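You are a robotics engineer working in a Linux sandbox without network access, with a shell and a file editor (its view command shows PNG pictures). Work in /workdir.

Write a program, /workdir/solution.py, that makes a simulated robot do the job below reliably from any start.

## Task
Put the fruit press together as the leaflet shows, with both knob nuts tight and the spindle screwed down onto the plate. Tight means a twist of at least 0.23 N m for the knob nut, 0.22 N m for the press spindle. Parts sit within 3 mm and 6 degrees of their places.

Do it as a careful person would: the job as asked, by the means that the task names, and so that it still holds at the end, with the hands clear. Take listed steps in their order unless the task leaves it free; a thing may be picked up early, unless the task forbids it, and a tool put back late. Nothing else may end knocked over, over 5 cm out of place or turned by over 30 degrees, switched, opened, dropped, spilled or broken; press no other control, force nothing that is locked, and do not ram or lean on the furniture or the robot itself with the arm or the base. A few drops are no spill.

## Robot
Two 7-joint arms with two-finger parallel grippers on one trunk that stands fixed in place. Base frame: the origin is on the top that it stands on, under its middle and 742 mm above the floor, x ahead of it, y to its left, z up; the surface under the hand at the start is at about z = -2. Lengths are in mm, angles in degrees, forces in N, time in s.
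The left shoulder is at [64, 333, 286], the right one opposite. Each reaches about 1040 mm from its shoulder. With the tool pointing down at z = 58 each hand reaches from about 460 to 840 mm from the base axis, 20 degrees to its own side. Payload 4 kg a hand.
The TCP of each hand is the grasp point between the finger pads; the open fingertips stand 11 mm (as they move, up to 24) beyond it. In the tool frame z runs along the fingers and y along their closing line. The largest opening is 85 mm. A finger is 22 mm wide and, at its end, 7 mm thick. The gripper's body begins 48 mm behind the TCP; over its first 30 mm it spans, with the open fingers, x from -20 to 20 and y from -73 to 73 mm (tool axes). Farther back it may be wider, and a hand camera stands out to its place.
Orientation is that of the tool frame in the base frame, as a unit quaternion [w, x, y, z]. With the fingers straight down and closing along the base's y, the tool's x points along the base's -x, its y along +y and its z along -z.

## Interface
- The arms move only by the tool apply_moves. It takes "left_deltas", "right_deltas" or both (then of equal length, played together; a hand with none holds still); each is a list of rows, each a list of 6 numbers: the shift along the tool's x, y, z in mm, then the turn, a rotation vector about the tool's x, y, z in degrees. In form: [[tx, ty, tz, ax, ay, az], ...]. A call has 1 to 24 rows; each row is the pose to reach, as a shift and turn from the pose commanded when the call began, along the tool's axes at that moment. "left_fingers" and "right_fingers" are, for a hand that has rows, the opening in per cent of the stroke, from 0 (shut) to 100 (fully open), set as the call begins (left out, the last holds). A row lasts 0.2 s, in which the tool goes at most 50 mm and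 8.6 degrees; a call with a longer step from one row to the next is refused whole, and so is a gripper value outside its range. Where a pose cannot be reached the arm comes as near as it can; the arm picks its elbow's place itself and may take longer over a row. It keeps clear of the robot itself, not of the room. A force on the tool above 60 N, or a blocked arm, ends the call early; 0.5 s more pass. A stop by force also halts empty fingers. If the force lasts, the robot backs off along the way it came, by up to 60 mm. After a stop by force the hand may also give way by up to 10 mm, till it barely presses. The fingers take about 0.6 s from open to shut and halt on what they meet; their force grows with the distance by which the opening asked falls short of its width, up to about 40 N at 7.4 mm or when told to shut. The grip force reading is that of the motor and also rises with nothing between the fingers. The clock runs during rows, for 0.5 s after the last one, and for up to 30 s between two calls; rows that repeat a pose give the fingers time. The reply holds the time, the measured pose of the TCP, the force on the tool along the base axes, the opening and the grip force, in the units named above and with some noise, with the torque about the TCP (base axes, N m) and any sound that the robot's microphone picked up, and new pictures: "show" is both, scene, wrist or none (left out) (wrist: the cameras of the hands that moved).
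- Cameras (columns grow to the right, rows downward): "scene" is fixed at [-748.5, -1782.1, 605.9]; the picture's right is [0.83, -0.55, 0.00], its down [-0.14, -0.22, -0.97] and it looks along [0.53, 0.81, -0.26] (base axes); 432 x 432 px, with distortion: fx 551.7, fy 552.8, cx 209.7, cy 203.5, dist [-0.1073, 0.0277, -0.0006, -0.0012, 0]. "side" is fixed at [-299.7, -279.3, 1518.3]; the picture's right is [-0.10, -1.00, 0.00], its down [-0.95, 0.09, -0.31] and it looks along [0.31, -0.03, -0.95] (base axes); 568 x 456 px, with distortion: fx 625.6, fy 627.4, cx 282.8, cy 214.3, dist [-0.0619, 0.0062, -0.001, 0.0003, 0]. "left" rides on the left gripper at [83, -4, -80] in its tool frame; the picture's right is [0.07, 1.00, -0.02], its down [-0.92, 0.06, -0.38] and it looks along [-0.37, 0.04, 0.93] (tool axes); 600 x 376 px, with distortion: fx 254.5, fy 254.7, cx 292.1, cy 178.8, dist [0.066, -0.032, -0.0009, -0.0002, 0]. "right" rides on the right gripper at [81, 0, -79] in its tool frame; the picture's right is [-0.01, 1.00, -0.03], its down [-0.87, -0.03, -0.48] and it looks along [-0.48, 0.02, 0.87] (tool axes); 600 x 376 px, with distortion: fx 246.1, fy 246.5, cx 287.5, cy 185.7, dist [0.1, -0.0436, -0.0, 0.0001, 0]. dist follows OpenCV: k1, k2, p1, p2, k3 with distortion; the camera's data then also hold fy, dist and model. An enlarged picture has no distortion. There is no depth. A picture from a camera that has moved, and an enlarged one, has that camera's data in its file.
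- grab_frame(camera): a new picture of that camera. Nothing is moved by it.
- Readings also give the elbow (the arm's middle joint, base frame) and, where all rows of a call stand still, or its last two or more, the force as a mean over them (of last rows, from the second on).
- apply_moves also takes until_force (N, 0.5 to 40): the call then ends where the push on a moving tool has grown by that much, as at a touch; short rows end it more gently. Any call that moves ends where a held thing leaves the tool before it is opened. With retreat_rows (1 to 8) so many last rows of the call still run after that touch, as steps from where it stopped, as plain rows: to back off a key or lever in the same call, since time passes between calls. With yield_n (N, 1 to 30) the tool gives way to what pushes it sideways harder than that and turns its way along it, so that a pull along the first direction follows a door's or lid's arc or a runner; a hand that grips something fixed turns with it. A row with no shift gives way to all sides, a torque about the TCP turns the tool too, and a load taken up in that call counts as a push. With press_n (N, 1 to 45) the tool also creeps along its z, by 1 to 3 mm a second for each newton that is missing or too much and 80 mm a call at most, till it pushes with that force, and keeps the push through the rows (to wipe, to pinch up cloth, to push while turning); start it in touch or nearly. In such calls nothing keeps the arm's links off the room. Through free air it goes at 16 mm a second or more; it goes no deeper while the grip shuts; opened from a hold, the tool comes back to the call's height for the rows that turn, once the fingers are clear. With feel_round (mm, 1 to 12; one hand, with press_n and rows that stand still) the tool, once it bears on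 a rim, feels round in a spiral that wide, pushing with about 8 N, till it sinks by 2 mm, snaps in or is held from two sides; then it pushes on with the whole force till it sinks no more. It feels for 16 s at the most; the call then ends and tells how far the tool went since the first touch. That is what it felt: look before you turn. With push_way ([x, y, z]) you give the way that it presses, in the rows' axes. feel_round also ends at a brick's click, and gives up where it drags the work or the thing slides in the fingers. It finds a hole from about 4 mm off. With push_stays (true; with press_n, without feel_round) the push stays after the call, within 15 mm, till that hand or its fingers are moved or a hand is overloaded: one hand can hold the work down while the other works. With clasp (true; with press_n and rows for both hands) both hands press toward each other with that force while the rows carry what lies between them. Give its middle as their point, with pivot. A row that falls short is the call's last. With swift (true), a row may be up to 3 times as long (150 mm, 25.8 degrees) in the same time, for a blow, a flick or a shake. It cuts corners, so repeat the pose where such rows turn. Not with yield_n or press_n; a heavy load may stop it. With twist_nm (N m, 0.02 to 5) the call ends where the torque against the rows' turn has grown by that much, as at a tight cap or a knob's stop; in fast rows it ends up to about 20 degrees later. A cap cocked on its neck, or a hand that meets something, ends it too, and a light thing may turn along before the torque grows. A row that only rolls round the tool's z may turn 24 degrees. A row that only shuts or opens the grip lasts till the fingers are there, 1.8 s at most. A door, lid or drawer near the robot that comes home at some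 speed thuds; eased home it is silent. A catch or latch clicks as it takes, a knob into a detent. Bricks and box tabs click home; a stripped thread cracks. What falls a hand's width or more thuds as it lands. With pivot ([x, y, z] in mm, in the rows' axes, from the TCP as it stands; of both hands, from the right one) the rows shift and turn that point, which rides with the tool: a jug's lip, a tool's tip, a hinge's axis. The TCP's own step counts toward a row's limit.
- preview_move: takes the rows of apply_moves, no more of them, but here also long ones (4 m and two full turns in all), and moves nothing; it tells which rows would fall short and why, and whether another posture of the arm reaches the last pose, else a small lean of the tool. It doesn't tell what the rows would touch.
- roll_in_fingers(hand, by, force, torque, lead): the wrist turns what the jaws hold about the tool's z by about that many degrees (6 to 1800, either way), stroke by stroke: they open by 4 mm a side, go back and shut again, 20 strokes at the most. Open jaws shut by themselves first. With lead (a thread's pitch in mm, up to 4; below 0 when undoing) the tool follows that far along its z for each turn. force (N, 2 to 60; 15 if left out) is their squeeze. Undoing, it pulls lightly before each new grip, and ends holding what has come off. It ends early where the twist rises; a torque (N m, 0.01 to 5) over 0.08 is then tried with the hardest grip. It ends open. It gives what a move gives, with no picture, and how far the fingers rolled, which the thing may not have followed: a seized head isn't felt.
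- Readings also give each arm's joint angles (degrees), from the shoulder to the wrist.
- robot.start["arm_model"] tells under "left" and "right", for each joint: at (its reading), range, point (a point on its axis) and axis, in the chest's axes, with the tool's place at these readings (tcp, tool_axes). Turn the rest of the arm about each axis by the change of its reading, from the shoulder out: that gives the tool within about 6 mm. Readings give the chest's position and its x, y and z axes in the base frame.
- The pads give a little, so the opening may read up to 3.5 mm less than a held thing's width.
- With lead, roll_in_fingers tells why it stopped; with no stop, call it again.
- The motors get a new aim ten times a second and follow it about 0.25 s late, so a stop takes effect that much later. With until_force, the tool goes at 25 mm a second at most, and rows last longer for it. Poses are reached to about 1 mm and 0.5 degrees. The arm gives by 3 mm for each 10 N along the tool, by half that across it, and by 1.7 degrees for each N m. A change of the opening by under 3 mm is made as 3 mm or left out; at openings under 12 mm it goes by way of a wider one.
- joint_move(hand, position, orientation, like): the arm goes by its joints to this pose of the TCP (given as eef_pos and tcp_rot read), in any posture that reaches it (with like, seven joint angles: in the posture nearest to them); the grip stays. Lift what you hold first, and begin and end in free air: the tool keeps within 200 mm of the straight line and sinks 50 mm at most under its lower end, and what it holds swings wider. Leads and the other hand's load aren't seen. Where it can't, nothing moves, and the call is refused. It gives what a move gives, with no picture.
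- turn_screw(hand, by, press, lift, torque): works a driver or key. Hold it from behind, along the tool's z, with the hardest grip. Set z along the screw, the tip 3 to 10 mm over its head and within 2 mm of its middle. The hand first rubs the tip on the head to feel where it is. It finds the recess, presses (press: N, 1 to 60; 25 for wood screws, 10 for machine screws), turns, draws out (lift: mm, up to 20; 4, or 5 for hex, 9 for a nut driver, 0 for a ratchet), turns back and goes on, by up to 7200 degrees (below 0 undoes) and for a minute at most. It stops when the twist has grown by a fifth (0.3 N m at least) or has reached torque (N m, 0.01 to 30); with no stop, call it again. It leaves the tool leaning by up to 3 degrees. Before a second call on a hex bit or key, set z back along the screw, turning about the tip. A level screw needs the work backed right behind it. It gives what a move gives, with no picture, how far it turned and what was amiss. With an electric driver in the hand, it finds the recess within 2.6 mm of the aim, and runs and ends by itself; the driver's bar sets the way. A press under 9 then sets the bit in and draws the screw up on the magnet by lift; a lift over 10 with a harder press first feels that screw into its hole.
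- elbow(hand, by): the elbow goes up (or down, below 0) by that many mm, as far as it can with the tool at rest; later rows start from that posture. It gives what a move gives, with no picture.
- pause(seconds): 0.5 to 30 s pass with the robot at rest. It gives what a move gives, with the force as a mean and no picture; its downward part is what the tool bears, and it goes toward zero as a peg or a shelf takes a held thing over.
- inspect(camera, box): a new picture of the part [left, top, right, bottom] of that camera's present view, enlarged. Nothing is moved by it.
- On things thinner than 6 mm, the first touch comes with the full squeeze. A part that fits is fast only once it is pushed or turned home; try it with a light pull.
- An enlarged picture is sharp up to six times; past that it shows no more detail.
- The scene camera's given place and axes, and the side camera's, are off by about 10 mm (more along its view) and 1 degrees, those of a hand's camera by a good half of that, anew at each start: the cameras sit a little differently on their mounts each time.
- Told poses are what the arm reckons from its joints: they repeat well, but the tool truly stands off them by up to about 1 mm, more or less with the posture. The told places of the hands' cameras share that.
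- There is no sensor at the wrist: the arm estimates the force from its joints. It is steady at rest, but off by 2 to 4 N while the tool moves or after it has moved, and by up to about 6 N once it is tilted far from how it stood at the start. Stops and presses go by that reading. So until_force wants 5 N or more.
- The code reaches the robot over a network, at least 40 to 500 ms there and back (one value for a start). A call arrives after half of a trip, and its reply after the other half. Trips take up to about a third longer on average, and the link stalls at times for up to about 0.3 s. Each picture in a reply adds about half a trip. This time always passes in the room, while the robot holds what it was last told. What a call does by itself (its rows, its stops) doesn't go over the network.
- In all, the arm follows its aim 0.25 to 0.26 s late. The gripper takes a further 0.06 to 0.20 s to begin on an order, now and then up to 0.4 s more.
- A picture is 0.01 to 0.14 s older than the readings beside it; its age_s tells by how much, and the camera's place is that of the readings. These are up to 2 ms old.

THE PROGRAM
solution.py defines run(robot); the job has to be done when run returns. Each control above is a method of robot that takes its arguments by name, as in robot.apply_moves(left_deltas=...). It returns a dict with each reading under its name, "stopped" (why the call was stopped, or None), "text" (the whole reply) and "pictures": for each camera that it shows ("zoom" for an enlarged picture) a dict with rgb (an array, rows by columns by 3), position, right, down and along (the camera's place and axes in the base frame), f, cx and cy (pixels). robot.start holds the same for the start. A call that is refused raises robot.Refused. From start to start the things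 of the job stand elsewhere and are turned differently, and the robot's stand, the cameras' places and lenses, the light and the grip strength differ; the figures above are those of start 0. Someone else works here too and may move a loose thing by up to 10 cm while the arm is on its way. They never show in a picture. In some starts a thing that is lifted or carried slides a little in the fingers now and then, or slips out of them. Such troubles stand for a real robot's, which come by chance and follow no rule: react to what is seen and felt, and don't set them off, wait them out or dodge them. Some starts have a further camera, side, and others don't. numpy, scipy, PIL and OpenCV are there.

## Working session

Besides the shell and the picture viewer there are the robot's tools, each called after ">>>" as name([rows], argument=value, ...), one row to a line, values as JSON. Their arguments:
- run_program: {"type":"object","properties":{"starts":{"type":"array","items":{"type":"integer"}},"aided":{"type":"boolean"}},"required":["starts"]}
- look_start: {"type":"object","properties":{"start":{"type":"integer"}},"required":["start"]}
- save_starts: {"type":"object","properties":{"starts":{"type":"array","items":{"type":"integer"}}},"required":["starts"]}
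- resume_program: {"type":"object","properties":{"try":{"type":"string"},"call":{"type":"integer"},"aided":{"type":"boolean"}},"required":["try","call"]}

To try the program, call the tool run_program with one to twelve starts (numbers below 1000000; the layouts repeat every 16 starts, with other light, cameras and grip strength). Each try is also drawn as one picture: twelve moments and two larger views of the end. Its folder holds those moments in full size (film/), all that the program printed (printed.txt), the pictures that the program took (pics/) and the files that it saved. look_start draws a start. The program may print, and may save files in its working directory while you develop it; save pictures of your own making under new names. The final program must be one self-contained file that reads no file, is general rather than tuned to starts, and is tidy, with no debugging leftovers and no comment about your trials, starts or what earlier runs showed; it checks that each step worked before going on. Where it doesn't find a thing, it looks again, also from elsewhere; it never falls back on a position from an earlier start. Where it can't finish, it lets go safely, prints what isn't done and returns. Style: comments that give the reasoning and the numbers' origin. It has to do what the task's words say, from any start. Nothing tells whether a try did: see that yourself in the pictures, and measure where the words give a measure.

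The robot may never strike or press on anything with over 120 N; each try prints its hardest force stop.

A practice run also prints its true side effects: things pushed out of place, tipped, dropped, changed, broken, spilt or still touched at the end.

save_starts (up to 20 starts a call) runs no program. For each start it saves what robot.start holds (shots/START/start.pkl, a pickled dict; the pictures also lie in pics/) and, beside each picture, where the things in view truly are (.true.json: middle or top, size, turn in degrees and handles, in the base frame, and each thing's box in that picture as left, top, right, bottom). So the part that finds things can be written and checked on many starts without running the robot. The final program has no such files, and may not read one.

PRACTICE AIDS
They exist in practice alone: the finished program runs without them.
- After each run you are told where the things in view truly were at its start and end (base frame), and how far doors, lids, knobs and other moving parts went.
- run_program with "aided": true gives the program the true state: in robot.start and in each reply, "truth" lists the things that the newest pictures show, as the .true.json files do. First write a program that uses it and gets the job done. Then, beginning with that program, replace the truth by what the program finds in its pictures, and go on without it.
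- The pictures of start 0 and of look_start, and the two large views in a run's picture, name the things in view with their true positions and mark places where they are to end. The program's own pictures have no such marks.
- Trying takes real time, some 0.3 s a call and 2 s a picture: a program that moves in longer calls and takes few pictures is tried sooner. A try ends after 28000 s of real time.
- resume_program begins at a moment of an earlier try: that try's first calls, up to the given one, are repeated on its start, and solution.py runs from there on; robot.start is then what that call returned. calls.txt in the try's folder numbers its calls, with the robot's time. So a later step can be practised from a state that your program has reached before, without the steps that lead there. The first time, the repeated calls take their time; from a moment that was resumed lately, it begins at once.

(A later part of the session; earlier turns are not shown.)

```bash
cd /workdir && cat src/80_bench.py
```

```text
# ------------------------------------------------------------------------------ the bench

class Bench:
    """What stands where, how to see it, and how to get a hand there."""

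    SEEN = 0.42  # chance edges support up to a third of an outline, its own ones over half
    CLUTTER = 135  # the height of the funnel, the tallest thing that isn't part of the job

    def __init__(self, robot):
        self.robot = robot
        self.arms = [Arm(robot, "left"), Arm(robot, "right")]
        self.things, self.clutter = [], KDTree(np.empty((0, 2)))  # what is known, and where else something stands
        self.table, self.scale = 0.0, 1.0

    # Finding things

    def sweep(self, azimuths, spins, nod=True):
        """Views all round from one lookout for each arm. Nodding gives them other slants."""
        turning = {arm: -arm.side if arm.angles[6] > 0 else arm.side for arm in azimuths}
        for arm, azimuth in azimuths.items():
            arm.swing(arm.station(azimuth, spins[0] * turning[arm]))
        shots = []
        for spin in spins:
            for shape in ((), (380, 400, -20), (240, 370, 25), ()) if nod and spin == 0 else ((),):
                shots.append(look_from({arm: arm.station(azimuth, spin * turning[arm], *shape)
                                        for arm, azimuth in azimuths.items()}))
        return shots

    def survey(self):
        """Looks over the table, calibrates both cameras and finds the scale and the press."""
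        self.things = [Pole(Pose())]
        left, right = sorted(self.arms, key=lambda arm: arm.name)
        for arm in self.arms:
            arm.unpark()
        look_from({arm: arm.aim.raised(max(0, 330 - arm.pose.p[2])) for arm in self.arms})
        spins = (140, 70, 0, -70, -140)
        shots = self.sweep({right: 0, left: -55}, spins) + self.sweep({left: 0, right: 55}, spins)
        for arm in self.arms:
            arm.calibrate([shot[arm] for shot in shots])
        views = [view for shot in shots for view in shot.values()]
        press = Press(Chart(views, (0, -650), (750, 650)).seek(Press.pattern, -4, 0.96, range(0, 360, 3))[0][1], 0.96)
        # The arm next to the press does most of the work, and the kit lies all round it.
        self.arms.sort(key=lambda arm: np.linalg.norm(press.pose.p - arm.foot))
        main, helper = self.arms
        helper.swing(helper.station(0, -helper.side * helper.angles[6]))
        helper.park()
        views += [shot[main] for shot in self.sweep({main: 55 * main.side}, (100, 0, -100), nod=False)]
        self.chart = Chart(views, (-160, -950), (900, 950))
        self.gauge(views)
        self.press = self.find(Press)

    def gauge(self, views):
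        """The table's height and the kit's scale, from the white ring, which shows best."""
        disc = np.vstack([arc(0 * UP, 74, BRIGHT, count=80), arc(0 * UP, 41, DARK, count=50)])
        _, top, scale = max(((*self.chart.seek(disc, z, scale, [0])[0], scale) for z in np.arange(9.0, 36, 4)
                             for scale in np.arange(0.88, 1.09, 0.025)), key=lambda found: found[0])
        _, pose = self.chart.seek(Ring.pattern, top.p[2] - Ring.TOP * scale, scale, range(0, 360, 6))[0]
        near = sorted((view for view in views if view.contains(view.project(pose.p), 20)),
                      key=lambda view: np.linalg.norm(view.eye.p - pose.p))[:14]
        x, _ = settle(lambda x, view: moved(Ring.face, pose @ upright(x[:3], x[3]), scale + x[4]),
                      near, (3, 3, 3, 3, 0.02), 8, 0.6)
        self.table, self.scale = pose.p[2] + x[2], scale + x[4]

    def vacant(self, points, *without):
        """Whether points are away from the middles of all things known so far."""
        return np.all([apart(points, thing.pose.p) > 28 for thing in self.things if thing not in without], axis=0)

    def find(self, kind, where=None, lift=0.0):
        """Adds the best match of a kind in the survey."""
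        yaws = np.arange(0, 360 / kind.symmetry, 3) if kind.symmetry else [0]
        _, pose = self.chart.seek(kind.pattern, self.table + lift * self.scale, self.scale, yaws, 1, where or self.vacant)[0]
        self.things.append(kind(pose, self.scale))
        return self.things[-1]

    def find_leaflet(self):
        """It stands behind the press and faces it, and it has a size of its own."""
        def behind(points):
            p = self.press.pose.inverse()(points)
            return (np.abs(p[..., 0] - 300) < 110) & (np.abs(p[..., 1]) < 250)
        yaws = self.press.pose.yaw + np.arange(-24, 25, 2)
        _, pose, size = max(((*self.chart.seek(Leaflet.pattern, self.table, size, yaws, 1, behind)[0], size)
                             for size in (0.94, 0.98, 1.02)), key=lambda found: found[0])
        self.things.append(Leaflet(pose, size))

    def map_table(self):
        """Notes the table's part between the things of the kit, its inner part, and the clutter:
        all that is neither known nor seen to be bare, such as the crate and the funnel."""
        cells, cell = self.chart.points(self.table)[::4, ::4], 4 * Chart.CELL

        def shrunk(area, by):
            return cell * distance_transform_edt(area) > by

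        def beside(things):
            return np.any([Thing.distance(thing, cells) < 30 for thing in things], axis=0)
        kit = [thing for thing in self.things if not isinstance(thing, (Pole, Leaflet))]
        between = Delaunay([thing.pose.p[:2] for thing in kit]).find_simplex(cells[..., :2]) >= 0
        # Floor and lawn may look bare too, but at most thin bridges join them to the table.
        patches = label(shrunk(self.chart.bare(self.table)[::4, ::4] | between | beside(kit), 24))[0]
        table = patches == np.bincount(patches[between]).argmax()
        table = shrunk(~shrunk(~table, 24 + 30) | ~shrunk(~beside(self.obstacles(self.arms[0])), 30), 30)  # shadows close up
        self.between, self.inner, self.clutter = cells[between], cells[shrunk(table, 145)], KDTree(cells[~table, :2])

    def visible(self, arm, view, thing):
        """The samples of a thing's outline that neither the fingers nor other things hide."""
        eye = view.eye.p
        outline = moved(thing.outline(thing.pose.inverse()(eye) / thing.scale), thing.pose, thing.scale)
        sight, spheres = outline[:, :3] - eye, finger_spheres(round(arm.opening))
        centres = view.tool(spheres[:, :3]) - eye
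        share = np.clip(sight @ centres.T / (sight ** 2).sum(1, keepdims=True), 0, 1)
        shown = (np.linalg.norm(share[..., None] * sight[:, None] - centres, axis=-1) > spheres[:, 3]).all(1)
        along = outline[:, None, :3] - unit(sight)[:, None] * np.arange(4, 170, 4)[:, None]
        for other in self.things:
            if not (other is thing or other.lost or other.fallen) and other.distance(thing.pose.p) < 200:
                hit = (other.distance(along, solid_below=False) < -0.5) & (along[..., 2] < eye[2])
                shown &= ~hit.any(1)
        return outline[shown & view.contains(view.project(outline[:, :3]), 4)]

    def measure(self, arm, thing, spread, reach, frame=None, guesses=np.zeros((1, 6)), stances=(None,), fine=0.3):
        """Fits a thing's outline to a close picture, or to one from each of the hand's `stances`.
        Returns its pose and the share that is seen.

        The fit starts from each of the `guesses` and has the leeway `spread`, both in mm and
        degrees along and about the axes of `frame`."""
        frame, sights, fits = frame or thing.pose, {}, [(thing.pose, 0.0)]

        def change(x):
            return frame @ Pose(x[:3], turn(*x[3:])) @ frame.inverse()
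        for stance in stances:
            if stance:
                arm.go(stance, 25)
            view = arm.zoom(np.vstack([(change(guess) @ thing.pose)(thing.rims()) for guess in guesses]), reach + 3)
            sights[view] = self.visible(arm, view, thing)
        for guess in guesses if min(map(len, sights.values())) >= 15 else ():
            x, supports = settle(lambda x, view: moved(sights[view], change(guess + x)), list(sights), spread, reach, fine)
            shares = [weakest(view, moved(sights[view], change(guess + x)), support) for view, support in zip(sights, supports)]
            fits.append((change(guess + x) @ thing.pose, np.mean(shares)))
        return max(fits, key=lambda fit: fit[1])

    def confirm(self, arm, thing, reach=3.0):
        """Updates a standing thing's pose from a close picture; False if it isn't there."""
        spread = (reach / 2, reach / 2, 0.5, 0, 0, reach / 2 if thing.symmetry else 0)
        pose, seen = self.measure(arm, thing, spread, reach)
        if seen > self.SEEN:
            thing.pose = pose
        return seen > self.SEEN

    @staticmethod
    def recognise(nut, views):
        """Updates where and how a nut lies; False if no view shows it well. Its lobes call for
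        twice the usual tolerance, under which chance edges support up to half of the outline."""
        fits = [([0], None, nut.pose)]
        for roll, yaw in [(0, 0), (180, 0), *product([90], range(0, 360, 20))]:
            form, pose = nut.lying(roll), upright(nut.pose.p, yaw)
            for reach in (18, 8, 3):  # its outline changes as it turns
                sights = {view: form.outline(pose.inverse()(view.eye.p) / nut.scale) for view in views}
                x, supports = settle(lambda x, view: moved(sights[view], pose @ upright(x[:3], x[3]), nut.scale),
                                     views, (reach, reach, 0.5, 6), reach, 0.6)
                pose = pose @ upright(x[:3], x[3])
            fits.append(([weakest(view, moved(sights[view], pose), support) for view, support in zip(views, supports)], form, pose))
        _, form, pose = max(fits, key=lambda fit: sum(fit[0]) * (max(fit[0]) > 0.65))
        print('nut', [np.round(s, 2).tolist() for s, r, _ in fits[1:3] + [max(fits[3:], key=lambda fit: sum(fit[0]))]], pose.p, round(pose.yaw), form and form.roll)
        if form:
            nut.found(pose, form.roll)
        return bool(form)

    def examine(self, nut):
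        """Only from aslant does an overturned nut differ from an upright one."""
        (arm, poses), views = self.lookouts(nut.pose.p, 200, 45), []
        for pose in poses:
            self.travel(arm, pose, STROKE)
            views.append(arm.zoom(nut.pose(nut.rims()), 15))
        if not (views and self.recognise(nut, views)):
            nut.lost = True
            raise Trouble("the knob nut has to be looked for")

    def confirm_hold(self, arm):
        """Updates where the load sits in the fingers.

        One picture tells little about distance, so a small shift is put down to sliding
        downward and swinging. A larger one is believed only if it fits clearly better, and
        then the distance has to be taken from the load's size in the picture after all."""
        thing, pads = arm.load, upright(arm.pose((0, 0, fingertip(arm.opening) - 10)), arm.pose.yaw)
        pose, seen = self.measure(arm, thing, (0.25, 1, 2, thing.sag, thing.swivel, 0.5), 4, pads)
        for enough, least, downs, swings in ((0.8, 0.5, (0, 5, 10), (0, -3, 3)), (0.6, 0.65, range(0, 21, 5), range(-20, 21, 4))):
            if seen < enough:
                slides = np.array([(x, 0, -down, 0, swing, 0) for x, down, swing in product((0, -4, 4), downs, swings)])
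                slid, better = self.measure(arm, thing, (1, 1, 2, thing.sag, Thing.swivel, 0.5), 4, pads, slides)
                if better > max(least, seen + 0.1 + 0.01 * min(np.linalg.norm(slid.p - pose.p), 10)):
                    pose, seen = slid, better
        if seen > self.SEEN:
            shift, thing.pose = (pose @ thing.pose.inverse())(pads.p) - pads.p, pose
            if np.linalg.norm(shift) > 1:
                thing.pose, _ = self.measure(arm, thing, (4, 1, 4, thing.sag, thing.swivel, 0.5), 2, pads, fine=0.08)
            arm.hold = arm.pose.inverse() @ thing.pose

    def pinpoint(self, thing, stance):
        """Updates a round thing's place from two opposite sides, so that what is left of the
        camera's error cancels; False if it isn't seen. stance(yaw) gives the hand's pose."""
        arm = self.arms[0]
        costs = np.array([self.effort(arm, stance(yaw), STROKE, 0, self.obstacles(arm)) for yaw in range(0, 360, 15)])
        costs = costs[:12] + costs[12:]
        if costs.min() == np.inf:
            raise Trouble(f"the hand can't look at the {thing.name} from two sides")
        sights = {}
        for pose, sign in sorted(((stance(15 * costs.argmin() + 90 + 90 * sign), sign) for sign in (-1, 1)),
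                                 key=lambda side: abs(arm.joints(side[0])[6] - arm.angles[6])):
            self.travel(arm, pose, STROKE)
            view = arm.zoom(thing.pose(thing.rims()), 10)
            sights[view] = self.visible(arm, view, thing), sign
        if min(len(outline) for outline, _ in sights.values()) < 15:
            return False

        def fit(guess):
            def trace(x, view):
                outline, sign = sights[view]
                return moved(outline, Pose(guess + x[:3] + sign * np.r_[x[3:], 0]))
            x, supports = settle(trace, list(sights), (2, 2, 4, 0.4, 0.4), 5)
            return guess + x[:3], np.mean([weakest(view, trace(x, view), support) for view, support in zip(sights, supports)])
        shift, seen = max((fit(z * UP) for z in (0, -5, 5)), key=lambda found: found[1])
        if seen > self.SEEN:
            thing.pose = thing.pose.shifted(shift)
        return seen > self.SEEN

    def lookouts(self, point, distance=360, slant=0, arms=None):
        """The first of the arms that can look down on a point, with the easiest pose for that near
        a slant, and the easiest on another side."""
        def cost(pose, angle):
            sight = np.linspace(pose(arm.eye), point, 12)[:-3]
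            hidden = any(other.distance(sight, solid_below=False).min() < 12 for other in obstacles)
            return self.effort(arm, pose, STROKE, 0, obstacles) + abs(abs(angle) - slant) / 5 + 6 * hidden
        for arm in arms or self.arms:
            obstacles = self.obstacles(arm)
            poses = [(cost(pose, angle), pose) for yaw, angle in product(range(0, 360, 20), range(-45, 31, 15))
                     for pose in [arm.facing(point, distance, yaw, angle)]]
            poses = [pose for cost, pose in sorted(poses, key=lambda option: option[0]) if cost < np.inf]
            if poses:
                break
        return arm, poses[:1] + [pose for pose in poses if abs(wrap(pose.yaw - poses[0].yaw)) > 75][:1]

    def spot(self, arm, thing, chart):
        """Searches a chart for a thing, standing or lying, and checks the best matches in close pictures."""
        last, matches, fits = thing.pose, [], []
        for roll in (0, *thing.rests):
            form = thing.lying(roll) if roll else thing
            yaws = np.arange(0, 360 / form.symmetry, 4) if form.symmetry else [0]
            matches += [(*match, form, roll) for match in chart.seek(form.pattern, self.table, self.scale, yaws, 2,
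                                                                     lambda points: self.vacant(points, thing))]
        for score, pose, form, roll in matches:
            if score > max(0.1, 0.7 * max(match[0] for match in matches)):
                form.pose = pose
                pose, seen = self.measure(arm, form, (4, 4, 0.5, 0, 0, 4 * bool(form.symmetry)), 8)
                print('spot', form.name, roll, round(score, 2), round(seen, 2))
                if seen > self.SEEN:
                    fits.append((seen, pose, roll))
        thing.pose = last
        if fits:
            thing.found(*max(fits, key=lambda fit: fit[0])[1:])

    def spot_holder(self, arm, thing, chart):
        """The same for a thing in a holder, which may have moved with all that stands in it."""
        for holder in self.things:
            if isinstance(holder, (Rack, Block)) and holder.distance(thing.pose.p) < 0:
                group = {other: other.pose for other in self.things if holder.distance(other.pose.p) < 0}
                origin = Pose(holder.pose.p).inverse()
                pattern = np.vstack([moved(member.pattern, origin @ member.pose, member.scale) for member in group])
                for score, pose in chart.seek(pattern, self.table, 1.0, range(-48, 49, 4), 2,
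                                              lambda points: self.vacant(points, *group)):
                    for member, old in group.items():
                        member.pose = pose @ origin @ old
                    if score > 0.1 and self.confirm(arm, thing, 8):
                        thing.found(thing.pose, 0)
                        return
                for member, old in group.items():
                    member.pose = old

    def spot_nut(self, arm, nut, chart):
        """The same for a nut, which may lie on the board or the beam as well."""
        def resting(points):
            gaps = [other.distance(points + 5 * UP, solid_below=False) for other in self.obstacles(arm, nut)]
            return np.abs(np.min([points[..., 2] + 5 - self.table, *gaps], axis=0) - 5) < 2
        last = nut.pose
        for floor in (0, Press.BOARD, Press.SHOULDER + Beam.TOP):
            for score, nut.pose in chart.seek(Nut.pattern, self.table + floor * self.scale, self.scale, [0], 3, resting):
                if score > 0.15 and self.recognise(nut, [arm.zoom(nut.pose.p + nut.height / 2 * UP, 35)]):
                    self.examine(nut)
                    return
        nut.pose = last

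    def refind(self, thing):
        """Looks for a thing from above its last place, then from above the rest of the table."""
        point, left, thing.lost, thing.fallen = thing.pose.p, self.inner, True, None
        while len(left):
            arm, poses = self.lookouts(point, arms=sorted(self.arms, key=lambda arm: arm.parked))
            for pose in poses:
                self.travel(arm, pose, STROKE)
                chart = Chart([arm.look()], point - 330, point + 330)
                for spot in (self.spot_nut,) if isinstance(thing, Nut) else (self.spot_holder, self.spot):
                    spot(arm, thing, chart)
                    if not thing.lost:
                        return
            left = left[apart(left, point) > 190]  # what the two pictures show between them, past the fingers
            point = min(left, key=lambda cell: apart(cell, thing.pose.p), default=None)
        raise Trouble(f"the {thing.name} is nowhere to be seen")

    # Keeping clear

    def obstacles(self, arm, *without):
        robot = [(Column if other.name == arm.name else ParkedArm)(Pose(other.foot)) for other in self.arms]
        forms = [thing.fallen or thing for thing in self.things]
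        return [form for form in forms if form not in (arm.load, *without)] + robot

    def gaps(self, arm, pose, opening, obstacles):
        """How far hand, forearm and load would be from each obstacle, and last from the table."""
        centres, radii = arm.spheres(pose, opening)
        low = centres[:, 2] - radii
        gaps = []
        for thing in obstacles:
            near = (low < thing.pose.p[2] + thing.height + 40) & (apart(centres, thing.pose.p) < radii + thing.radius + 40)
            gaps.append((thing.distance(centres[near]) - radii[near]).min() if near.any() else 40)
        return np.minimum(gaps + [low.min() - self.table], 40)

    def intrusion(self, arm, pose, opening):
        """How deep the arm or its load would dip into the space where clutter may stand."""
        centres, radii = arm.spheres(pose, opening)
        depths = self.table + self.CLUTTER - (centres[:, 2] - radii)
        return depths[self.clutter.query(centres[:, :2], distance_upper_bound=60)[0] < radii + 8].max(initial=0)

    def effort(self, arm, pose, opening, rise, obstacles):
        """How awkward it is to come down on a pose from `rise` above; infinite if impossible."""
        strain = max(arm.strain(pose), arm.strain(pose.raised(rise)))
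        if strain == np.inf:
            return strain
        gaps = self.gaps(arm, pose, opening, obstacles)
        if gaps.min() < 1:
            return np.inf
        return strain + (20 / gaps[:-1] - 0.5).sum() + self.intrusion(arm, pose, opening) / 15

    def route(self, arm, goal, opening, low=False):
        """The two corners of the lowest clear way up, across and down to a goal, or None."""
        obstacles = self.obstacles(arm)

        def lifted(pose, height, pull, veer):
            """The pose at that height, drawn toward the lookout circle till the arm can hold it.
            Veering toward the circle's front takes it past the other arm."""
            home = arm.station((1 - veer) * bearing(pose.p - arm.foot), z=pose.p[2]).p - pose.p
            for share in np.linspace(pull, 1, 20):
                higher = pose.shifted(share * home).raised(max(0, height - pose.p[2]))
                if arm.strain(higher) < max(2.5, arm.strain(pose) + 0.1):
                    break
            return higher

        def room(poses, opening):
            if not all(map(arm.reaches, poses)):
                return -np.inf
            return min(self.gaps(arm, pose, opening, obstacles).min() for pose in poses)

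        # The swing across is less exact than the straight legs, so it keeps 25 mm off if it can.
        hang = -(arm.aim.R @ arm.hold.p)[2] if arm.load else 24
        ends = np.minimum([room([arm.aim], arm.opening), room([goal], opening)], 20) - 1
        best, least = None, np.inf
        for veer, pull, height in product((0, 1), (0, 0.5, 1, 0.2), (40, 70) if low else range(self.CLUTTER + 35, 351, 30)):
            first, last = (lifted(pose, self.table + height + hang, pull, veer) for pose in (arm.aim, goal))
            if not (arm.reaches(first) and arm.reaches(last)):
                continue
            a, b = arm.joints(first) + arm.angles - arm.joints(arm.aim), arm.joints(last)
            across = [arm.links(q)[2] for q in np.linspace(a, b, 2 + int(np.abs((b - a) * (3, 3, 3, 3, 1, 1, 1)).max() / 6))]
            if low and any(self.intrusion(arm, pose, opening) for pose in across):
                continue
            gaps = np.array([room(arm.way(first, 20), arm.opening), room(arm.way(goal, 20, last), opening),
                             room(across, min(arm.opening, opening))])
            if (gaps > np.minimum([*ends, max(ends.min(), 2)], (0, 0, 8))).all():
                lack = np.maximum(np.r_[ends, 25] - gaps, 0).sum()
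                if lack < least - 2:
                    best, least = (first, last), lack
            if least < 2:
                break
        return best

    def travel(self, arm, goal, opening=None, low=False):
        """Parks the other arm and takes a hand to a goal in free air."""
        for other in self.arms:
            if other is not arm and not other.parked:
                self.travel(other, other.station(0))
                other.park()
        arm.unpark()
        corners = self.route(arm, goal, arm.opening if opening is None else opening, low)
        if not corners:
            raise Trouble(f"the {arm.name} hand has no clear way")
        if np.linalg.norm(corners[0].p - arm.aim.p) > 1:
            arm.go(corners[0], 30)
        if opening is not None and opening < arm.opening - 5:
            arm.set_fingers(opening)
        arm.swing(corners[1])
        arm.go(goal, 14, opening=opening)  # slow enough for a force stop to end under 120 N
```

```bash
cd /workdir && cat src/50_hand.py src/60_things.py
```

```text
# ------------------------------------------------------------------------------ the hand

STROKE = 85.0


def hand_axes(yaw, tilt=0.0):
    """Fingers down and the camera on the side `yaw`; a tilt above zero raises the camera.

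    The tilt is about the closing line, so the pads stay parallel to upright faces."""
    return turn(z=yaw) @ np.diag([1.0, -1.0, -1.0]) @ turn(y=tilt)


def fingertip(opening):
    """How far the tips stand beyond the TCP: an arc through the stated 11 and 24 mm."""
    return np.sqrt(57.5 ** 2 - (opening / 2 - 5.7) ** 2) - 33.1


def beads(a, b, radius, xs=(0,)):
    """Overlapping spheres (x, y, z, radius) from a to b, repeated at each offset in xs."""
    count = 2 + int(np.linalg.norm(np.subtract(b, a)) / (1.3 * radius))
    return [(p[0] + x, p[1], p[2], radius) for p in np.linspace(a, b, count) for x in xs]


@lru_cache(maxsize=None)
def finger_spheres(opening):
    """The fingers in the tool's frame, as one hand's camera shows those of the other."""
    y, z = opening / 2, fingertip(opening)
    finger = np.array(beads((0, y + 3.7, z - 3.5), (0, y + 3.7, z - 35), 3.9, (-7.3, 0, 7.3))  # pad
                      + beads((0, y + 9, z - 11), (0, y + 9, z - 35), 5, (-3, 3))  # its backing
                      + beads((0, y + 7.5, z - 44), (0, 13, -78), 6.5, (-13, 0, 13))  # inner link
                      + beads((0, y + 14, z - 46), (0, y + 25, z - 51), 6.5, (-7, 7))  # knuckle
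                      + beads((0, y + 25, z - 51), (0, 56 + y / 7, -64 - y / 2), 8, (-3, 3)))  # outer link
    return np.vstack([finger, finger * (1, -1, 1, 1)])


PALM = np.array(beads((0, -22, -70), (0, 22, -70), 21) + beads((0, -22, -90), (0, 22, -90), 21)
                + beads((0, 0, -130), (0, 0, -310), 45)  # coupling and wrist
                + beads((80, -6, -98), (80, 6, -98), 19) + beads((52, -4, -112), (52, 4, -112), 13)  # camera
                + beads((-42, -6, -97), (-42, 6, -97), 14)  # the box opposite it
                + beads((55, -18, -178), (55, 18, -178), 28))  # the housing above it


def fingertip_offset(views):
    """By how much the open fingertips seem out of place, in the tool's frame. They are all that
    stays the same from view to view, so they stand out dark in a picture of the pixels' scatter."""
    still, y, z = copy(views[0]), STROKE / 2 + 0.15, fingertip(STROKE)
    still.rgb = np.minimum(3 * np.std([view.rgb for view in views], axis=0), 255)
    edges = np.array([[(-11, y, z - 30), (-11, y, z - 10)], [(-3, y, z), (6, y, z)],  # short of the rounded corners
                      [(8.6, y + 0.5, z), (8.6, y + 6.2, z)], [(11, y + 6.85, z - 4), (11, y + 6.85, z - 11)]])
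    outline = np.vstack([line(b, a, DARK, 0.5) for a, b in edges] + [line(a, b, DARK, 0.5) for a, b in edges * (1, -1, 1)])

    def fit(guess):
        x, supports = settle(lambda x, view: moved(outline, view.tool @ Pose(guess + x)), [still], (2, 2, 2), 4)
        return guess + x, np.nanmean(supports)
    return max(map(fit, np.vstack([3 * np.eye(3), -3 * np.eye(3)])), key=lambda found: found[1])[0]


# ------------------------------------------------------------------------------ the things
# All sizes were measured on the kit with the hand cameras. The whole kit is larger or smaller
# by one common factor, `scale`. A thing's frame lies in the middle of its foot.

Grip = namedtuple("Grip", "pose width opening cost")


def box(x, y, length, width, bottom, top):
    return x, y, length / 2, width / 2, 0, bottom, top


def drum(x, y, radius, bottom, top):
    return x, y, 0, 0, radius, bottom, top


class Thing:
    """Something on the table. `blocks` enclose it; `pattern` is its outline from far above."""

    name, blocks, pattern = "", (), None
    symmetry = 1  # how many turns about its axis look alike; 0 for a round thing
    sag = 0.3  # by how many degrees it may droop across the pads
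    swivel = 1.5  # by how many degrees it may swing between them
    rise = 25  # by how much it must be lifted to come free of its place
    play = 2.0  # by how much it may miss its counterpart and still slide in
    slack = 4.0  # by how much it may then seem too high
    tumbles = False  # whether it would roll away or overturn after a high fall
    rests = {}  # each turn about its y axis with which it can lie, and one from which it sinks onto its next face
    handles = ()  # where it is then taken: a point between the pads, their closing line, and the width

    def __init__(self, pose, scale=1.0):
        self.pose, self.scale = pose, scale
        self.stood = pose  # where it was last picked up
        self.lost = False  # it has left the fingers unasked, or wasn't where it should have been
        self.fallen = None  # its stand-in while it doesn't stand upright

    def outline(self, eye):
        """What an eye at this point of the thing's own frame sees of it."""
        return self.pattern

    def body(self, eye):
        """The same from any side, which takes all of its silhouette."""
        edges = np.vstack([self.silhouette(eye, ANY), self.outline(eye)])
        return edges[~screened(edges, eye, self.in_blocks)[0]]

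    def silhouette(self, eye, cue):
        """The edges of its blocks that have its body on one side only."""
        parts = []
        for x, y, a, b, radius, *heights in self.blocks:
            ends = [np.array([x, y, z]) for z in heights]
            if radius:
                parts += [rod(*ends, radius, eye, cue, 2), *[arc(end, radius, cue, count=50) for end in ends]]
            else:
                parts.append(solid([end + [(a, b, 0), (-a, b, 0), (-a, -b, 0), (a, -b, 0)] for end in ends], eye, 2))
        points, along = np.split(np.vstack(parts)[:, :6], 2, axis=1)
        aside = 1.5 * unit(np.cross(eye - points, along))
        left, right = (np.any(screened(points + way * aside, eye, self.in_blocks), axis=0) for way in (1, -1))
        return edge(points, np.where(left[:, None], along, -along), cue)[left != right]

    def in_blocks(self, points):
        """Whether points of its own frame lie a quarter of a millimetre or more within its blocks."""
        return self.distance(self.pose(self.scale * points), solid_below=False) < -0.25

    def rolled(self, roll):
        """Where its frame goes when it is turned by that much about its middle and touches the table."""
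        turned = Pose(R=turn(y=roll)) @ Pose(-self.height / 2 * UP)
        return turned.raised(-turned(self.rims())[:, 2].min())

    @lru_cache(maxsize=None)
    def lying(self, roll):
        return Fallen(self, roll)

    def found(self, pose, roll):
        self.pose, self.lost, self.fallen = pose, False, self.lying(roll) if roll else None
        if roll:
            self.fallen.pose = pose

    def at(self, x=0.0, y=0.0, z=0.0, yaw=0.0):
        return self.pose @ upright(self.scale * np.array([x, y, z]), yaw)

    @property
    def height(self):
        return self.scale * max(block[6] for block in self.blocks)

    @property
    def radius(self):
        return self.scale * max(np.hypot(abs(x) + a, abs(y) + b) + r for x, y, a, b, r, _, _ in self.blocks)

    def distance(self, points, solid_below=True):
        """From points to its surface. To a hand that comes from above, all under it is solid."""
        blocks = np.array(self.blocks, float)
        p = self.pose.inverse()(points)[..., None, :] / self.scale
        off = np.abs(p[..., :2] - blocks[:, :2]) - blocks[:, 2:4]
        side = np.linalg.norm(np.maximum(off, 0), axis=-1) + np.minimum(off.max(-1), 0) - blocks[:, 4]
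        under = -np.inf if solid_below else blocks[:, 5] - p[..., 2]
        return self.scale * np.maximum(np.maximum(side, under), p[..., 2] - blocks[:, 6]).min(-1)

    def rims(self):
        """Points round the upper and lower edges of its blocks, in its own frame."""
        around = np.array([heading(a)[:2] for a in np.arange(0, 360, 22.5)])
        square = around / np.abs(around).max(1, keepdims=True)
        return self.scale * np.array([(*p, z) for x, y, a, b, r, bottom, top in self.blocks
                                      for p in (x, y) + square * (a, b) + around * r for z in (bottom, top)])

    def pinch(self, tip, yaw, tilt, width, spare, cost=0.0):
        """A grip on `width` with the middle of the fingertips at `tip`, from `spare` mm wider."""
        axes, width = hand_axes(yaw, tilt), width * self.scale
        return Grip(Pose(self.scale * np.array(tip) - fingertip(width) * axes[:, 2], axes),
                    width, width + spare, cost + abs(tilt) / 12)


def slanted(depth, yaw, tilt):
    """The way from a point between the pads to the fingertips `depth` beyond it."""
    return depth * hand_axes(yaw, tilt)[:, 2]


class Fallen(Thing):
    """Stands in for a thing that lies turned by `roll`; unlike the thing's frame, this one is upright."""

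    def __init__(self, thing, roll):
        super().__init__(thing.pose, thing.scale)
        self.thing, self.roll, self.symmetry = thing, roll, 1 if roll % 180 else thing.symmetry
        self.name, self.play, self.slack = thing.name, thing.play, thing.slack
        self.lie = Pose(thing.rolled(roll).p / thing.scale, turn(y=roll))
        rims = self.lie(thing.rims() / thing.scale).reshape(len(thing.blocks), -1, 3)
        self.blocks = [box(*(low + high)[:2] / 2, *(high - low)[:2], low[2], high[2]) for low, high in zip(rims.min(1), rims.max(1))]
        self.pattern = moved(thing.silhouette(self.lie.inverse()(2000 * UP), thing.pattern[0, 6:]), self.lie)
        self.pattern[:, 2] = 6 * np.round(self.pattern[:, 2] / 6)  # each height takes a plane of the chart

    def outline(self, eye):
        return moved(self.thing.body(self.lie.inverse()(eye)), self.lie)

    def grips(self):
        """With the hand leaning far, and the fingertips' lowest corner at least 3 mm off the table."""
        grips = []
        for (point, closing, width), side, tilt in product(self.thing.handles, (90, -90), range(-60, 61, 10)):
            (x, y, z), closing = self.lie(point), self.lie.R @ closing
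            if abs(closing[2]) < 0.1:
                yaw = bearing(closing) + side
                grips.append(self.pinch(slanted(11, yaw, tilt) + (x, y, max(z, 13.7 + abs(tilt) / 8)), yaw, tilt, width, 16))
        return [grip for grip in grips if (self.distance((self.pose @ grip.pose)(PALM[:, :3])) > PALM[:, 3] + 8).all()]


class Press(Thing):
    """The base with its pan and posts; x points from the spout to the notch in the rim."""

    name = "press base"
    BOARD, FLOOR, RIM, SHOULDER, STUD = 20.7, 26, 45.1, 168, 202  # heights
    POSTS = (-103, 103)
    blocks = [box(7, 0, 193, 250, 0, BOARD), drum(0, 0, 80, 0, FLOOR), box(-95, 0, 34, 24, 0, 40),
              *[drum(0, y, r, 0, top) for y in POSTS for r, top in ((14, 29), (8, 168), (4, 202))]]
    board = np.vstack([rectangle((7, 0, BOARD), 193, 249.7, WARM, step=6),
                       *[arc((7.4 + x, y, 21.2), 5.5, -WARM, count=8) for x in (-81, 81) for y in (-108.7, 108.7)]])
    pattern = np.vstack([board, arc(RIM * UP, 79.8, -WARM, count=80), rectangle((-92, 0, 29), 25, 16, -WARM),
                         *[arc((0, y, z), r, RED, count=12) for y in POSTS for z, r in ((29, 14), (166, 8))]])

    def outline(self, eye):
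        parts = [self.board, arc(self.RIM * UP, 79.75, ANY, 90, 140), arc(self.RIM * UP, 79.75, ANY, -90, 140)]
        for y in self.POSTS:
            parts += [rod((0, y, 40), (0, y, 161), 7.9, eye, RED, 5), rod((0, y, 174), (0, y, 198), 3.9, eye, ANY)]
        return np.vstack(parts)


class Stud(Thing):
    """The threaded end of a post; its frame lies in the middle of its top face."""

    name, symmetry = "post's stud", 0
    blocks = [drum(0, 0, 4, -20, 0)]

    def outline(self, eye):
        """The thread's ridges could pass for the top face's rim; the post's red shoulder can't."""
        return np.vstack([arc(0 * UP, 3.0, ANY, count=24), rod(-9 * UP, -2 * UP, 4.0, eye, ANY, 1),
                          *[arc(-34.8 * UP, 7.9, RED, bearing(eye) + side, 56, 14) for side in (-118, 118)]])


class Ring(Thing):
    """The stave ring; x points to its blue tab."""

    name = "stave ring"
    TOP, SLOTS = 23, 52
    blocks = [drum(0, 0, 74, 0, TOP), box(85, 0, 22, 22, 15, TOP)]
    hole = np.vstack([arc(TOP * UP, 41, DARK, 0, 140, 20), arc(TOP * UP, 41, DARK, 180, 140, 20),
                      line((8, -35, TOP), (8, 35, TOP), BRIGHT), line((-8, 35, TOP), (-8, -35, TOP), BRIGHT)])
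    face = np.vstack([hole, arc(TOP * UP, 74, BRIGHT, 180, 335, 60),
                      *[rectangle(52 * heading(a) + 23 * UP, 9.9, 25.3, DARK, a, 4) for a in range(0, 360, 45)]])
    pattern = np.vstack([face, rectangle((85, 0, TOP), 22, 22, -WARM, step=1.5)])
    filled = False  # the staves hide its slots, and shade its hole

    def outline(self, eye):
        if not self.filled:
            return self.face
        tab = rectangle((85, 0, self.TOP), 22, 22, ANY, step=1.5)
        return np.vstack([edge(self.hole[:, :3], self.hole[:, 3:6], ANY), arc(self.TOP * UP, 74, BRIGHT, 180, 335, 90),
                          tab[tab[:, 0] > 76]])

    def grips(self):
        """By the bar across its middle. The bar runs from post to post, and so the hand must
        lean or stand off the middle for its camera to pass."""
        return [self.pinch(slanted(9, yaw, tilt) + (0, y, 16), yaw, tilt, 16, 10, abs(y) / 20)
                for yaw in (90, -90) for tilt in range(-20, 26, 5) for y in (0, -6, 6, -12, 12)]


def stave_section(thickness, z):
    """Flat on the inside, and outside an arc round the basket's middle."""
    bow = [(thickness - 4.5 - 2.5 * (y / 17) ** 2, y, z) for y in (-17, -8.5, 0, 8.5, 17)]
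    return np.array([(-4.5, -17, z), *bow, (-4.5, 17, z)])


class Stave(Thing):
    """A stave; x points to its curved outer side, and its frame lies under the tenon."""

    name, rise, play, slack = "stave", 30, 0.7, 8
    TENON, SHOULDER, TOP = 18, 85, 118
    blocks = [box(0, 0, 9, 24, 0, TENON), box(3.3, 0, 15.6, 34, TENON, SHOULDER), box(1, 0, 11, 34, SHOULDER, TOP)]
    PROFILE = np.array([(15.6, TENON), (15.6, SHOULDER), (11, SHOULDER), (11, 108), (6.5, TOP)])  # thickness, height
    pattern = polygon(stave_section(6.5, TOP), WARM)
    rests, handles = {90: 0, -90: 0}, [((2, 0, z), (0, 1, 0), 34) for z in (35, 75)]

    def in_wood(self, points):
        """Like `in_blocks`, but with its bow and its bevel."""
        x, y, z = np.moveaxis(points, -1, 0)
        outside = np.interp(z, self.PROFILE[:, 1], self.PROFILE[:, 0]) - 4.5 - 2.5 * (y / 17) ** 2
        return np.min([x + 4.5, outside - x, 17 - np.abs(y), z - self.TENON, self.TOP - z], axis=0) > 0.25

    def outline(self, eye):
        """Its silhouette, its top face and the seam at the shoulder; the other creases hardly show."""
        tenon = np.array([(-4.5, -12, 0), (4.5, -12, 0), (4.5, 12, 0), (-4.5, 12, 0)])
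        tenon = solid([tenon, tenon + self.TENON * UP], eye, 1.2)
        seam = stave_section(11, self.SHOULDER)[[5, 6, 0, 1]]
        edges = np.vstack([solid([stave_section(*level) for level in self.PROFILE], eye, 1.5), tenon[tenon[:, 2] < 16],
                           *[line(a, b, ANY, 1.5) for a, b in zip(seam, seam[1:])]])
        hidden, backed = screened(edges, eye, self.in_wood)
        level = (edges[:, 2] == self.TOP) | (edges[:, 2] == self.SHOULDER) & (edges[:, 0] < 4)
        return edges[~hidden & (level | ~backed)]

    body = outline

    def grips(self):
        """By the faces of its upper end, or, where no neighbour is in the way, by its edges."""
        return [self.pinch(slanted(12, yaw, tilt) + (1, 0, 103), yaw, tilt, width, 10, cost)
                for yaw, width, cost in ((90, 11, 0), (-90, 11, 0), (0, 34, 0.5), (180, 34, 0.5))
                for tilt in range(-48, 49, 8)]


class Rack(Thing):
    name, symmetry = "stave rack", 2
    SEATS = [(27.7 * side, y, 4, 90 - 90 * side) for side in (-1, 1) for y in (-75, -25, 25, 75)]
    blocks = [box(0, 0, 100, 210, 0, 22)]
    pattern = np.vstack([rectangle(22 * UP, 100, 210, DARK, step=5),
                         *[moved(Stave.pattern, upright(seat[:3], seat[3])) for seat in SEATS]])


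class Hoop(Thing):
    name, symmetry, sag = "iron hoop", 0, 3.0
    INNER, OUTER, TOP, BEVEL = 59.0, 62.15, 22.2, 1.5
    blocks = [drum(0, 0, OUTER, 0, TOP)]
    # From afar and aslant, the thin wall looks like a band some 10 mm wide.
    pattern = np.vstack([arc(11 * UP, 66, DARK, count=60), arc(11 * UP, 55.5, BRIGHT, count=60)])

    def distance(self, points, solid_below=True):
        inside = self.scale * self.INNER - np.linalg.norm(self.pose.inverse()(points)[..., :2], axis=-1)
        return np.maximum(super().distance(points, solid_below), inside)

    def outline(self, eye):
        near, away = bearing(eye), np.hypot(eye[0], eye[1])
        if away < max(self.INNER, eye[2] / 3):  # from overhead, its upper rim is all that the staves leave in sight
            return np.vstack([arc(self.TOP * UP, self.OUTER, DARK - WARM, count=60),
                              arc(self.TOP * UP, self.INNER + self.BEVEL, DARK, count=60)])
        outer, inner = (2 * np.degrees(np.arccos(min(0.99, r / away))) for r in (self.OUTER, self.INNER))
        return np.vstack([arc(z * UP, r, cue, middle, 0.92 * span, int(span / 5)) for z, r, cue, middle, span in (
            (0, self.OUTER, DARK, near, outer), (self.TOP, self.OUTER, DARK, near + 180, 360 - outer),
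            (self.TOP - self.BEVEL, self.INNER, BRIGHT, near, inner),
            (self.BEVEL, self.INNER, BRIGHT, near + 180, 360 - inner))])

    def grips(self):
        """By the upper 9 mm of its wall, so that the rest can pass over the staves' bevels."""
        return [self.pinch(60.65 * heading(a) + 13 * UP, a + side, tilt, 3, 16, abs(tilt) / 5)
                for a in range(0, 360, 20) for side in (90, -90) for tilt in (0, -12, 12)]


class Plate(Thing):
    name, symmetry, tumbles = "pressing plate", 0, True
    TOP = 103
    blocks = [drum(0, 0, 44, 0, 14), drum(0, 0, 13, 14, TOP)]
    pattern = np.vstack([arc(14 * UP, 44, WARM, count=50), arc(TOP * UP, 13, YELLOW, count=30)])
    rests, handles = {109: 30}, [(80 * UP, (0, 1, 0), 26)]  # on the rims of disc and cap

    def outline(self, eye):
        cap = arc(102.5 * UP, 13, ANY)
        if np.hypot(eye[0], eye[1]) < 30:  # from overhead, the cap hides the stem
            return np.vstack([cap, arc(13.5 * UP, 43.8, ANY, count=24)])
        return np.vstack([cap, arc(13.5 * UP, 43.8, ANY, count=50), rod(30 * UP, 98 * UP, 13, eye, ANY)])

    def grips(self):
        return [self.pinch(slanted(11, yaw, tilt) + 91 * UP, yaw, tilt, 26, 14)
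                for yaw in range(0, 360, 20) for tilt in range(-30, 31, 10)]


class Beam(Thing):
    name, symmetry, play, tumbles = "cross beam", 2, 1.2, True
    TOP, BUSH = 24, 32
    blocks = [box(0, 0, 36, 244, 0, TOP), drum(0, 0, 14, TOP, BUSH)]
    pattern = np.vstack([rectangle(TOP * UP, 36, 244, RED, step=5), arc(BUSH * UP, 14, YELLOW, count=20)])
    rests, handles = {90: 42}, [((-17, y, 12), UP, 24) for y in (-35, 35)]  # it balances at 54 degrees

    def outline(self, eye):
        return np.vstack([rectangle(self.TOP * UP, 35.6, 243.6, ANY, step=4), arc(self.BUSH * UP, 14.1, ANY),
                          arc(self.BUSH * UP, 9.6, ANY, count=24),
                          *[arc((0, y, self.TOP), 4.65, ANY, count=16) for y in Press.POSTS]])

    def grips(self):
        return [self.pinch(slanted(8, yaw, tilt) + (0, y, 14), yaw, tilt, 36, 14, abs(y) / 20)
                for yaw in (90, -90) for tilt in range(-30, 31, 10) for y in (0, -30, 30, -55, 55)]


class Nut(Thing):
    """A lobed black knob; its brass core is flush with its top and stands out below as a boss."""

    name, symmetry, play, tumbles = "knob nut", 0, 1.2, True
    BOSS, TOP = 5, 18
    LEAD_IN, PITCH = 3.2, 1.3  # how far it drops onto its stud unturned, and then with each turn
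    CREEP = 2.0  # a turn in degrees that adds some 0.3 N m once it is seated
    SCATTER = 0.2  # N m; of the twist's readings once it is seated
    DUCK = 0  # by how much the open fingers must rise to turn back round it
    blocks = [drum(0, 0, 9, 0, TOP), drum(0, 0, 16.2, BOSS, 17.2)]  # the lobes' mean radius, up to their bevel
    pattern = np.vstack([arc(14 * UP, 16.5, DARK, count=30), arc(TOP * UP, 9, WARM, count=30)])
    rests, handles = {180: 90, 90: 35}, [(11 * UP, (0, 1, 0), 33), (9 * UP, UP, TOP)]

    def outline(self, eye):
        """The brass alone gives its place best."""
        return np.vstack([arc(self.TOP * UP, 9.05, BRIGHT + WARM / 2), arc(self.TOP * UP, 4.26, ANY, count=18)])

    def body(self, eye):
        knob = self.silhouette(eye, DARK)
        edges = np.vstack([knob[np.hypot(*knob.T[:2]) > 10], self.outline(eye), arc(0 * UP, 9, ANY),
                           arc(0 * UP, 5, ANY, count=18), rod(0 * UP, self.BOSS * UP, 9, eye, ANY, 1)])
        return edges[~screened(edges, eye, self.in_blocks)[0]]

    def grips(self):
        """A lowered camera sees the brass ring almost edge on, so that is a last resort."""
        return [self.pinch(slanted(6, yaw, tilt) + (10 + abs(tilt) / 7) * UP, yaw, tilt, 33, 14, min(tilt, 0) ** 2 / 250)
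                for yaw in range(0, 360, 20) for tilt in range(-40, 51, 10)]


class Spindle(Thing):
    """The press spindle; x runs along its handle."""

    name, symmetry, rise, play = "press spindle", 2, 48, 1.2
    sag = swivel = 0  # it hangs plumb, which is truer than what its short hub can show
    HANDLE, TOP = 84, 96
    LEAD_IN, PITCH, CREEP, SCATTER, DUCK = 5, 7.4, 0.7, 0.06, 30
    blocks = [drum(0, 0, 7, 0, 72), drum(0, 0, 12, 72, TOP), box(0, 0, 110, 16, 76, 92)]
    pattern = np.vstack([rectangle((34, 0, 86), 42, 16, YELLOW), rectangle((-34, 0, 86), 42, 16, YELLOW),
                         arc(TOP * UP, 12, -WARM, count=30)])

    def outline(self, eye):
        """Hub and handle only; the handle hides the shaft from a hand that holds it."""
        parts = [arc(self.TOP * UP, 11.25, ANY)]
        for side in (-1, 1):
            parts += [rod((24 * side, 0, self.HANDLE), (50 * side, 0, self.HANDLE), 8, eye, ANY, 2),
                      moved(arc(0 * UP, 7, ANY, 180 * (side * eye[0] < 0), 120, 10),
                            Pose((54.5 * side, 0, self.HANDLE), turn(y=90)))]
        return np.vstack(parts)

    def grips(self):
        """By the hub, with the handle passing between the pads."""
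        return [self.pinch(slanted(11, yaw, tilt) + self.HANDLE * UP, yaw, tilt, 24, 14)
                for yaw in (0, 180) for tilt in range(-32, 33, 8)]


class Block(Thing):
    """The block in which the spindle stands, its tip 6 above the table."""

    name, symmetry = "spindle's block", 4
    blocks = [box(0, 0, 80, 80, 0, 42)]
    pattern = np.vstack([rectangle(42 * UP, 80, 80, WARM, step=5), arc(102 * UP, 12, -WARM, count=30)])


class Leaflet(Thing):
    """The leaflet's stand, a tent whose front rises from x = -100 to the ridge at x = 0."""

    name = "leaflet"
    blocks = [box(0, 0, 215 * (1 - z / 290), 460, 0, z + 32) for z in range(0, 280, 32)]
    pattern = np.vstack([line((-100, 215, 0), (-100, -215, 0), BRIGHT, 6),
                         *[line((x + 12 * g, 218 * g, 2.76 * (x + 100)), (x - 12 * g, 218 * g, 2.76 * (x + 100)), BRIGHT, 2)
                           for x in (-88, -64, -40) for g in (-1, 1)]])


class Pole(Thing):
    """The robot's camera pole with its foot and bracket; it leans backward."""

    blocks = [drum(0, 0, 60, 0, 20), drum(0, 0, 48, 0, 80), box(-20, 0, 170, 60, 0, 135), box(-120, 0, 260, 50, 0, 1500)]


class Column(Thing):
    """An arm's foot up to its shoulder, with the 15 mm that the robot itself keeps clear of it."""

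    blocks = [box(0, 0, 106, 106, 0, 10), drum(0, 0, 62, 0, 340)]


class ParkedArm(Thing):
    blocks = [drum(0, 0, 65, 0, 1500)]
```

```bash
cd /workdir && ls runs 2>/dev/null | tail -8; ls; cat dev/l.sh; cat dev/f.py
```

```text
073_start39
073_start40
073_start45
074_start34
074_start37
074_start39
074_start40
074_start45
__pycache__
dev
e.py
ed.py
mk.sh
mont.py
pics
runs
shots
solution.py
src
src_bak1
src_bak2
src_bak3
start0
truth.py
v
#!/bin/bash
# l.sh run pattern before after [nth]: compact log excerpt
L=/workdir/runs/$1/log.txt; a=$(grep -n "$2" $L | sed -n "${5:-1}p" | cut -d: -f1); sed -n "$((a-($3))),$((a+$4))p" $L | sed -E "s/'push_way': \[[^]]*\]//; s/ +/ /g; s/(left|right)_fingers/f/; s/\.0([],])/\1/g; s/-0([],])/0\1/g; s/, /,/g; s/ [0-9]+s\]/]/; s/apply //; s/ q3.* q7 [-0-9.]+//; s/'//g" | cut -c1-170
from data import *
import data
_R=_NONE=None
class _U(pickle.Unpickler):
    def persistent_load(s,n):return globals()[n]
def fits(run):
    F={}
    with open(f'/workdir/runs/{run}/fits.pkl','rb') as f:
        while True:
            try:d=_U(f).load()
            except EOFError:return F
            d['view'].rgb=cv2.imdecode(d['view'].rgb,1)[:,:,::-1].copy();F[d['n']]=d
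def ck(run,name):return _U(open(f'/workdir/runs/{run}/ck_{name}.pkl','rb')).load()
```

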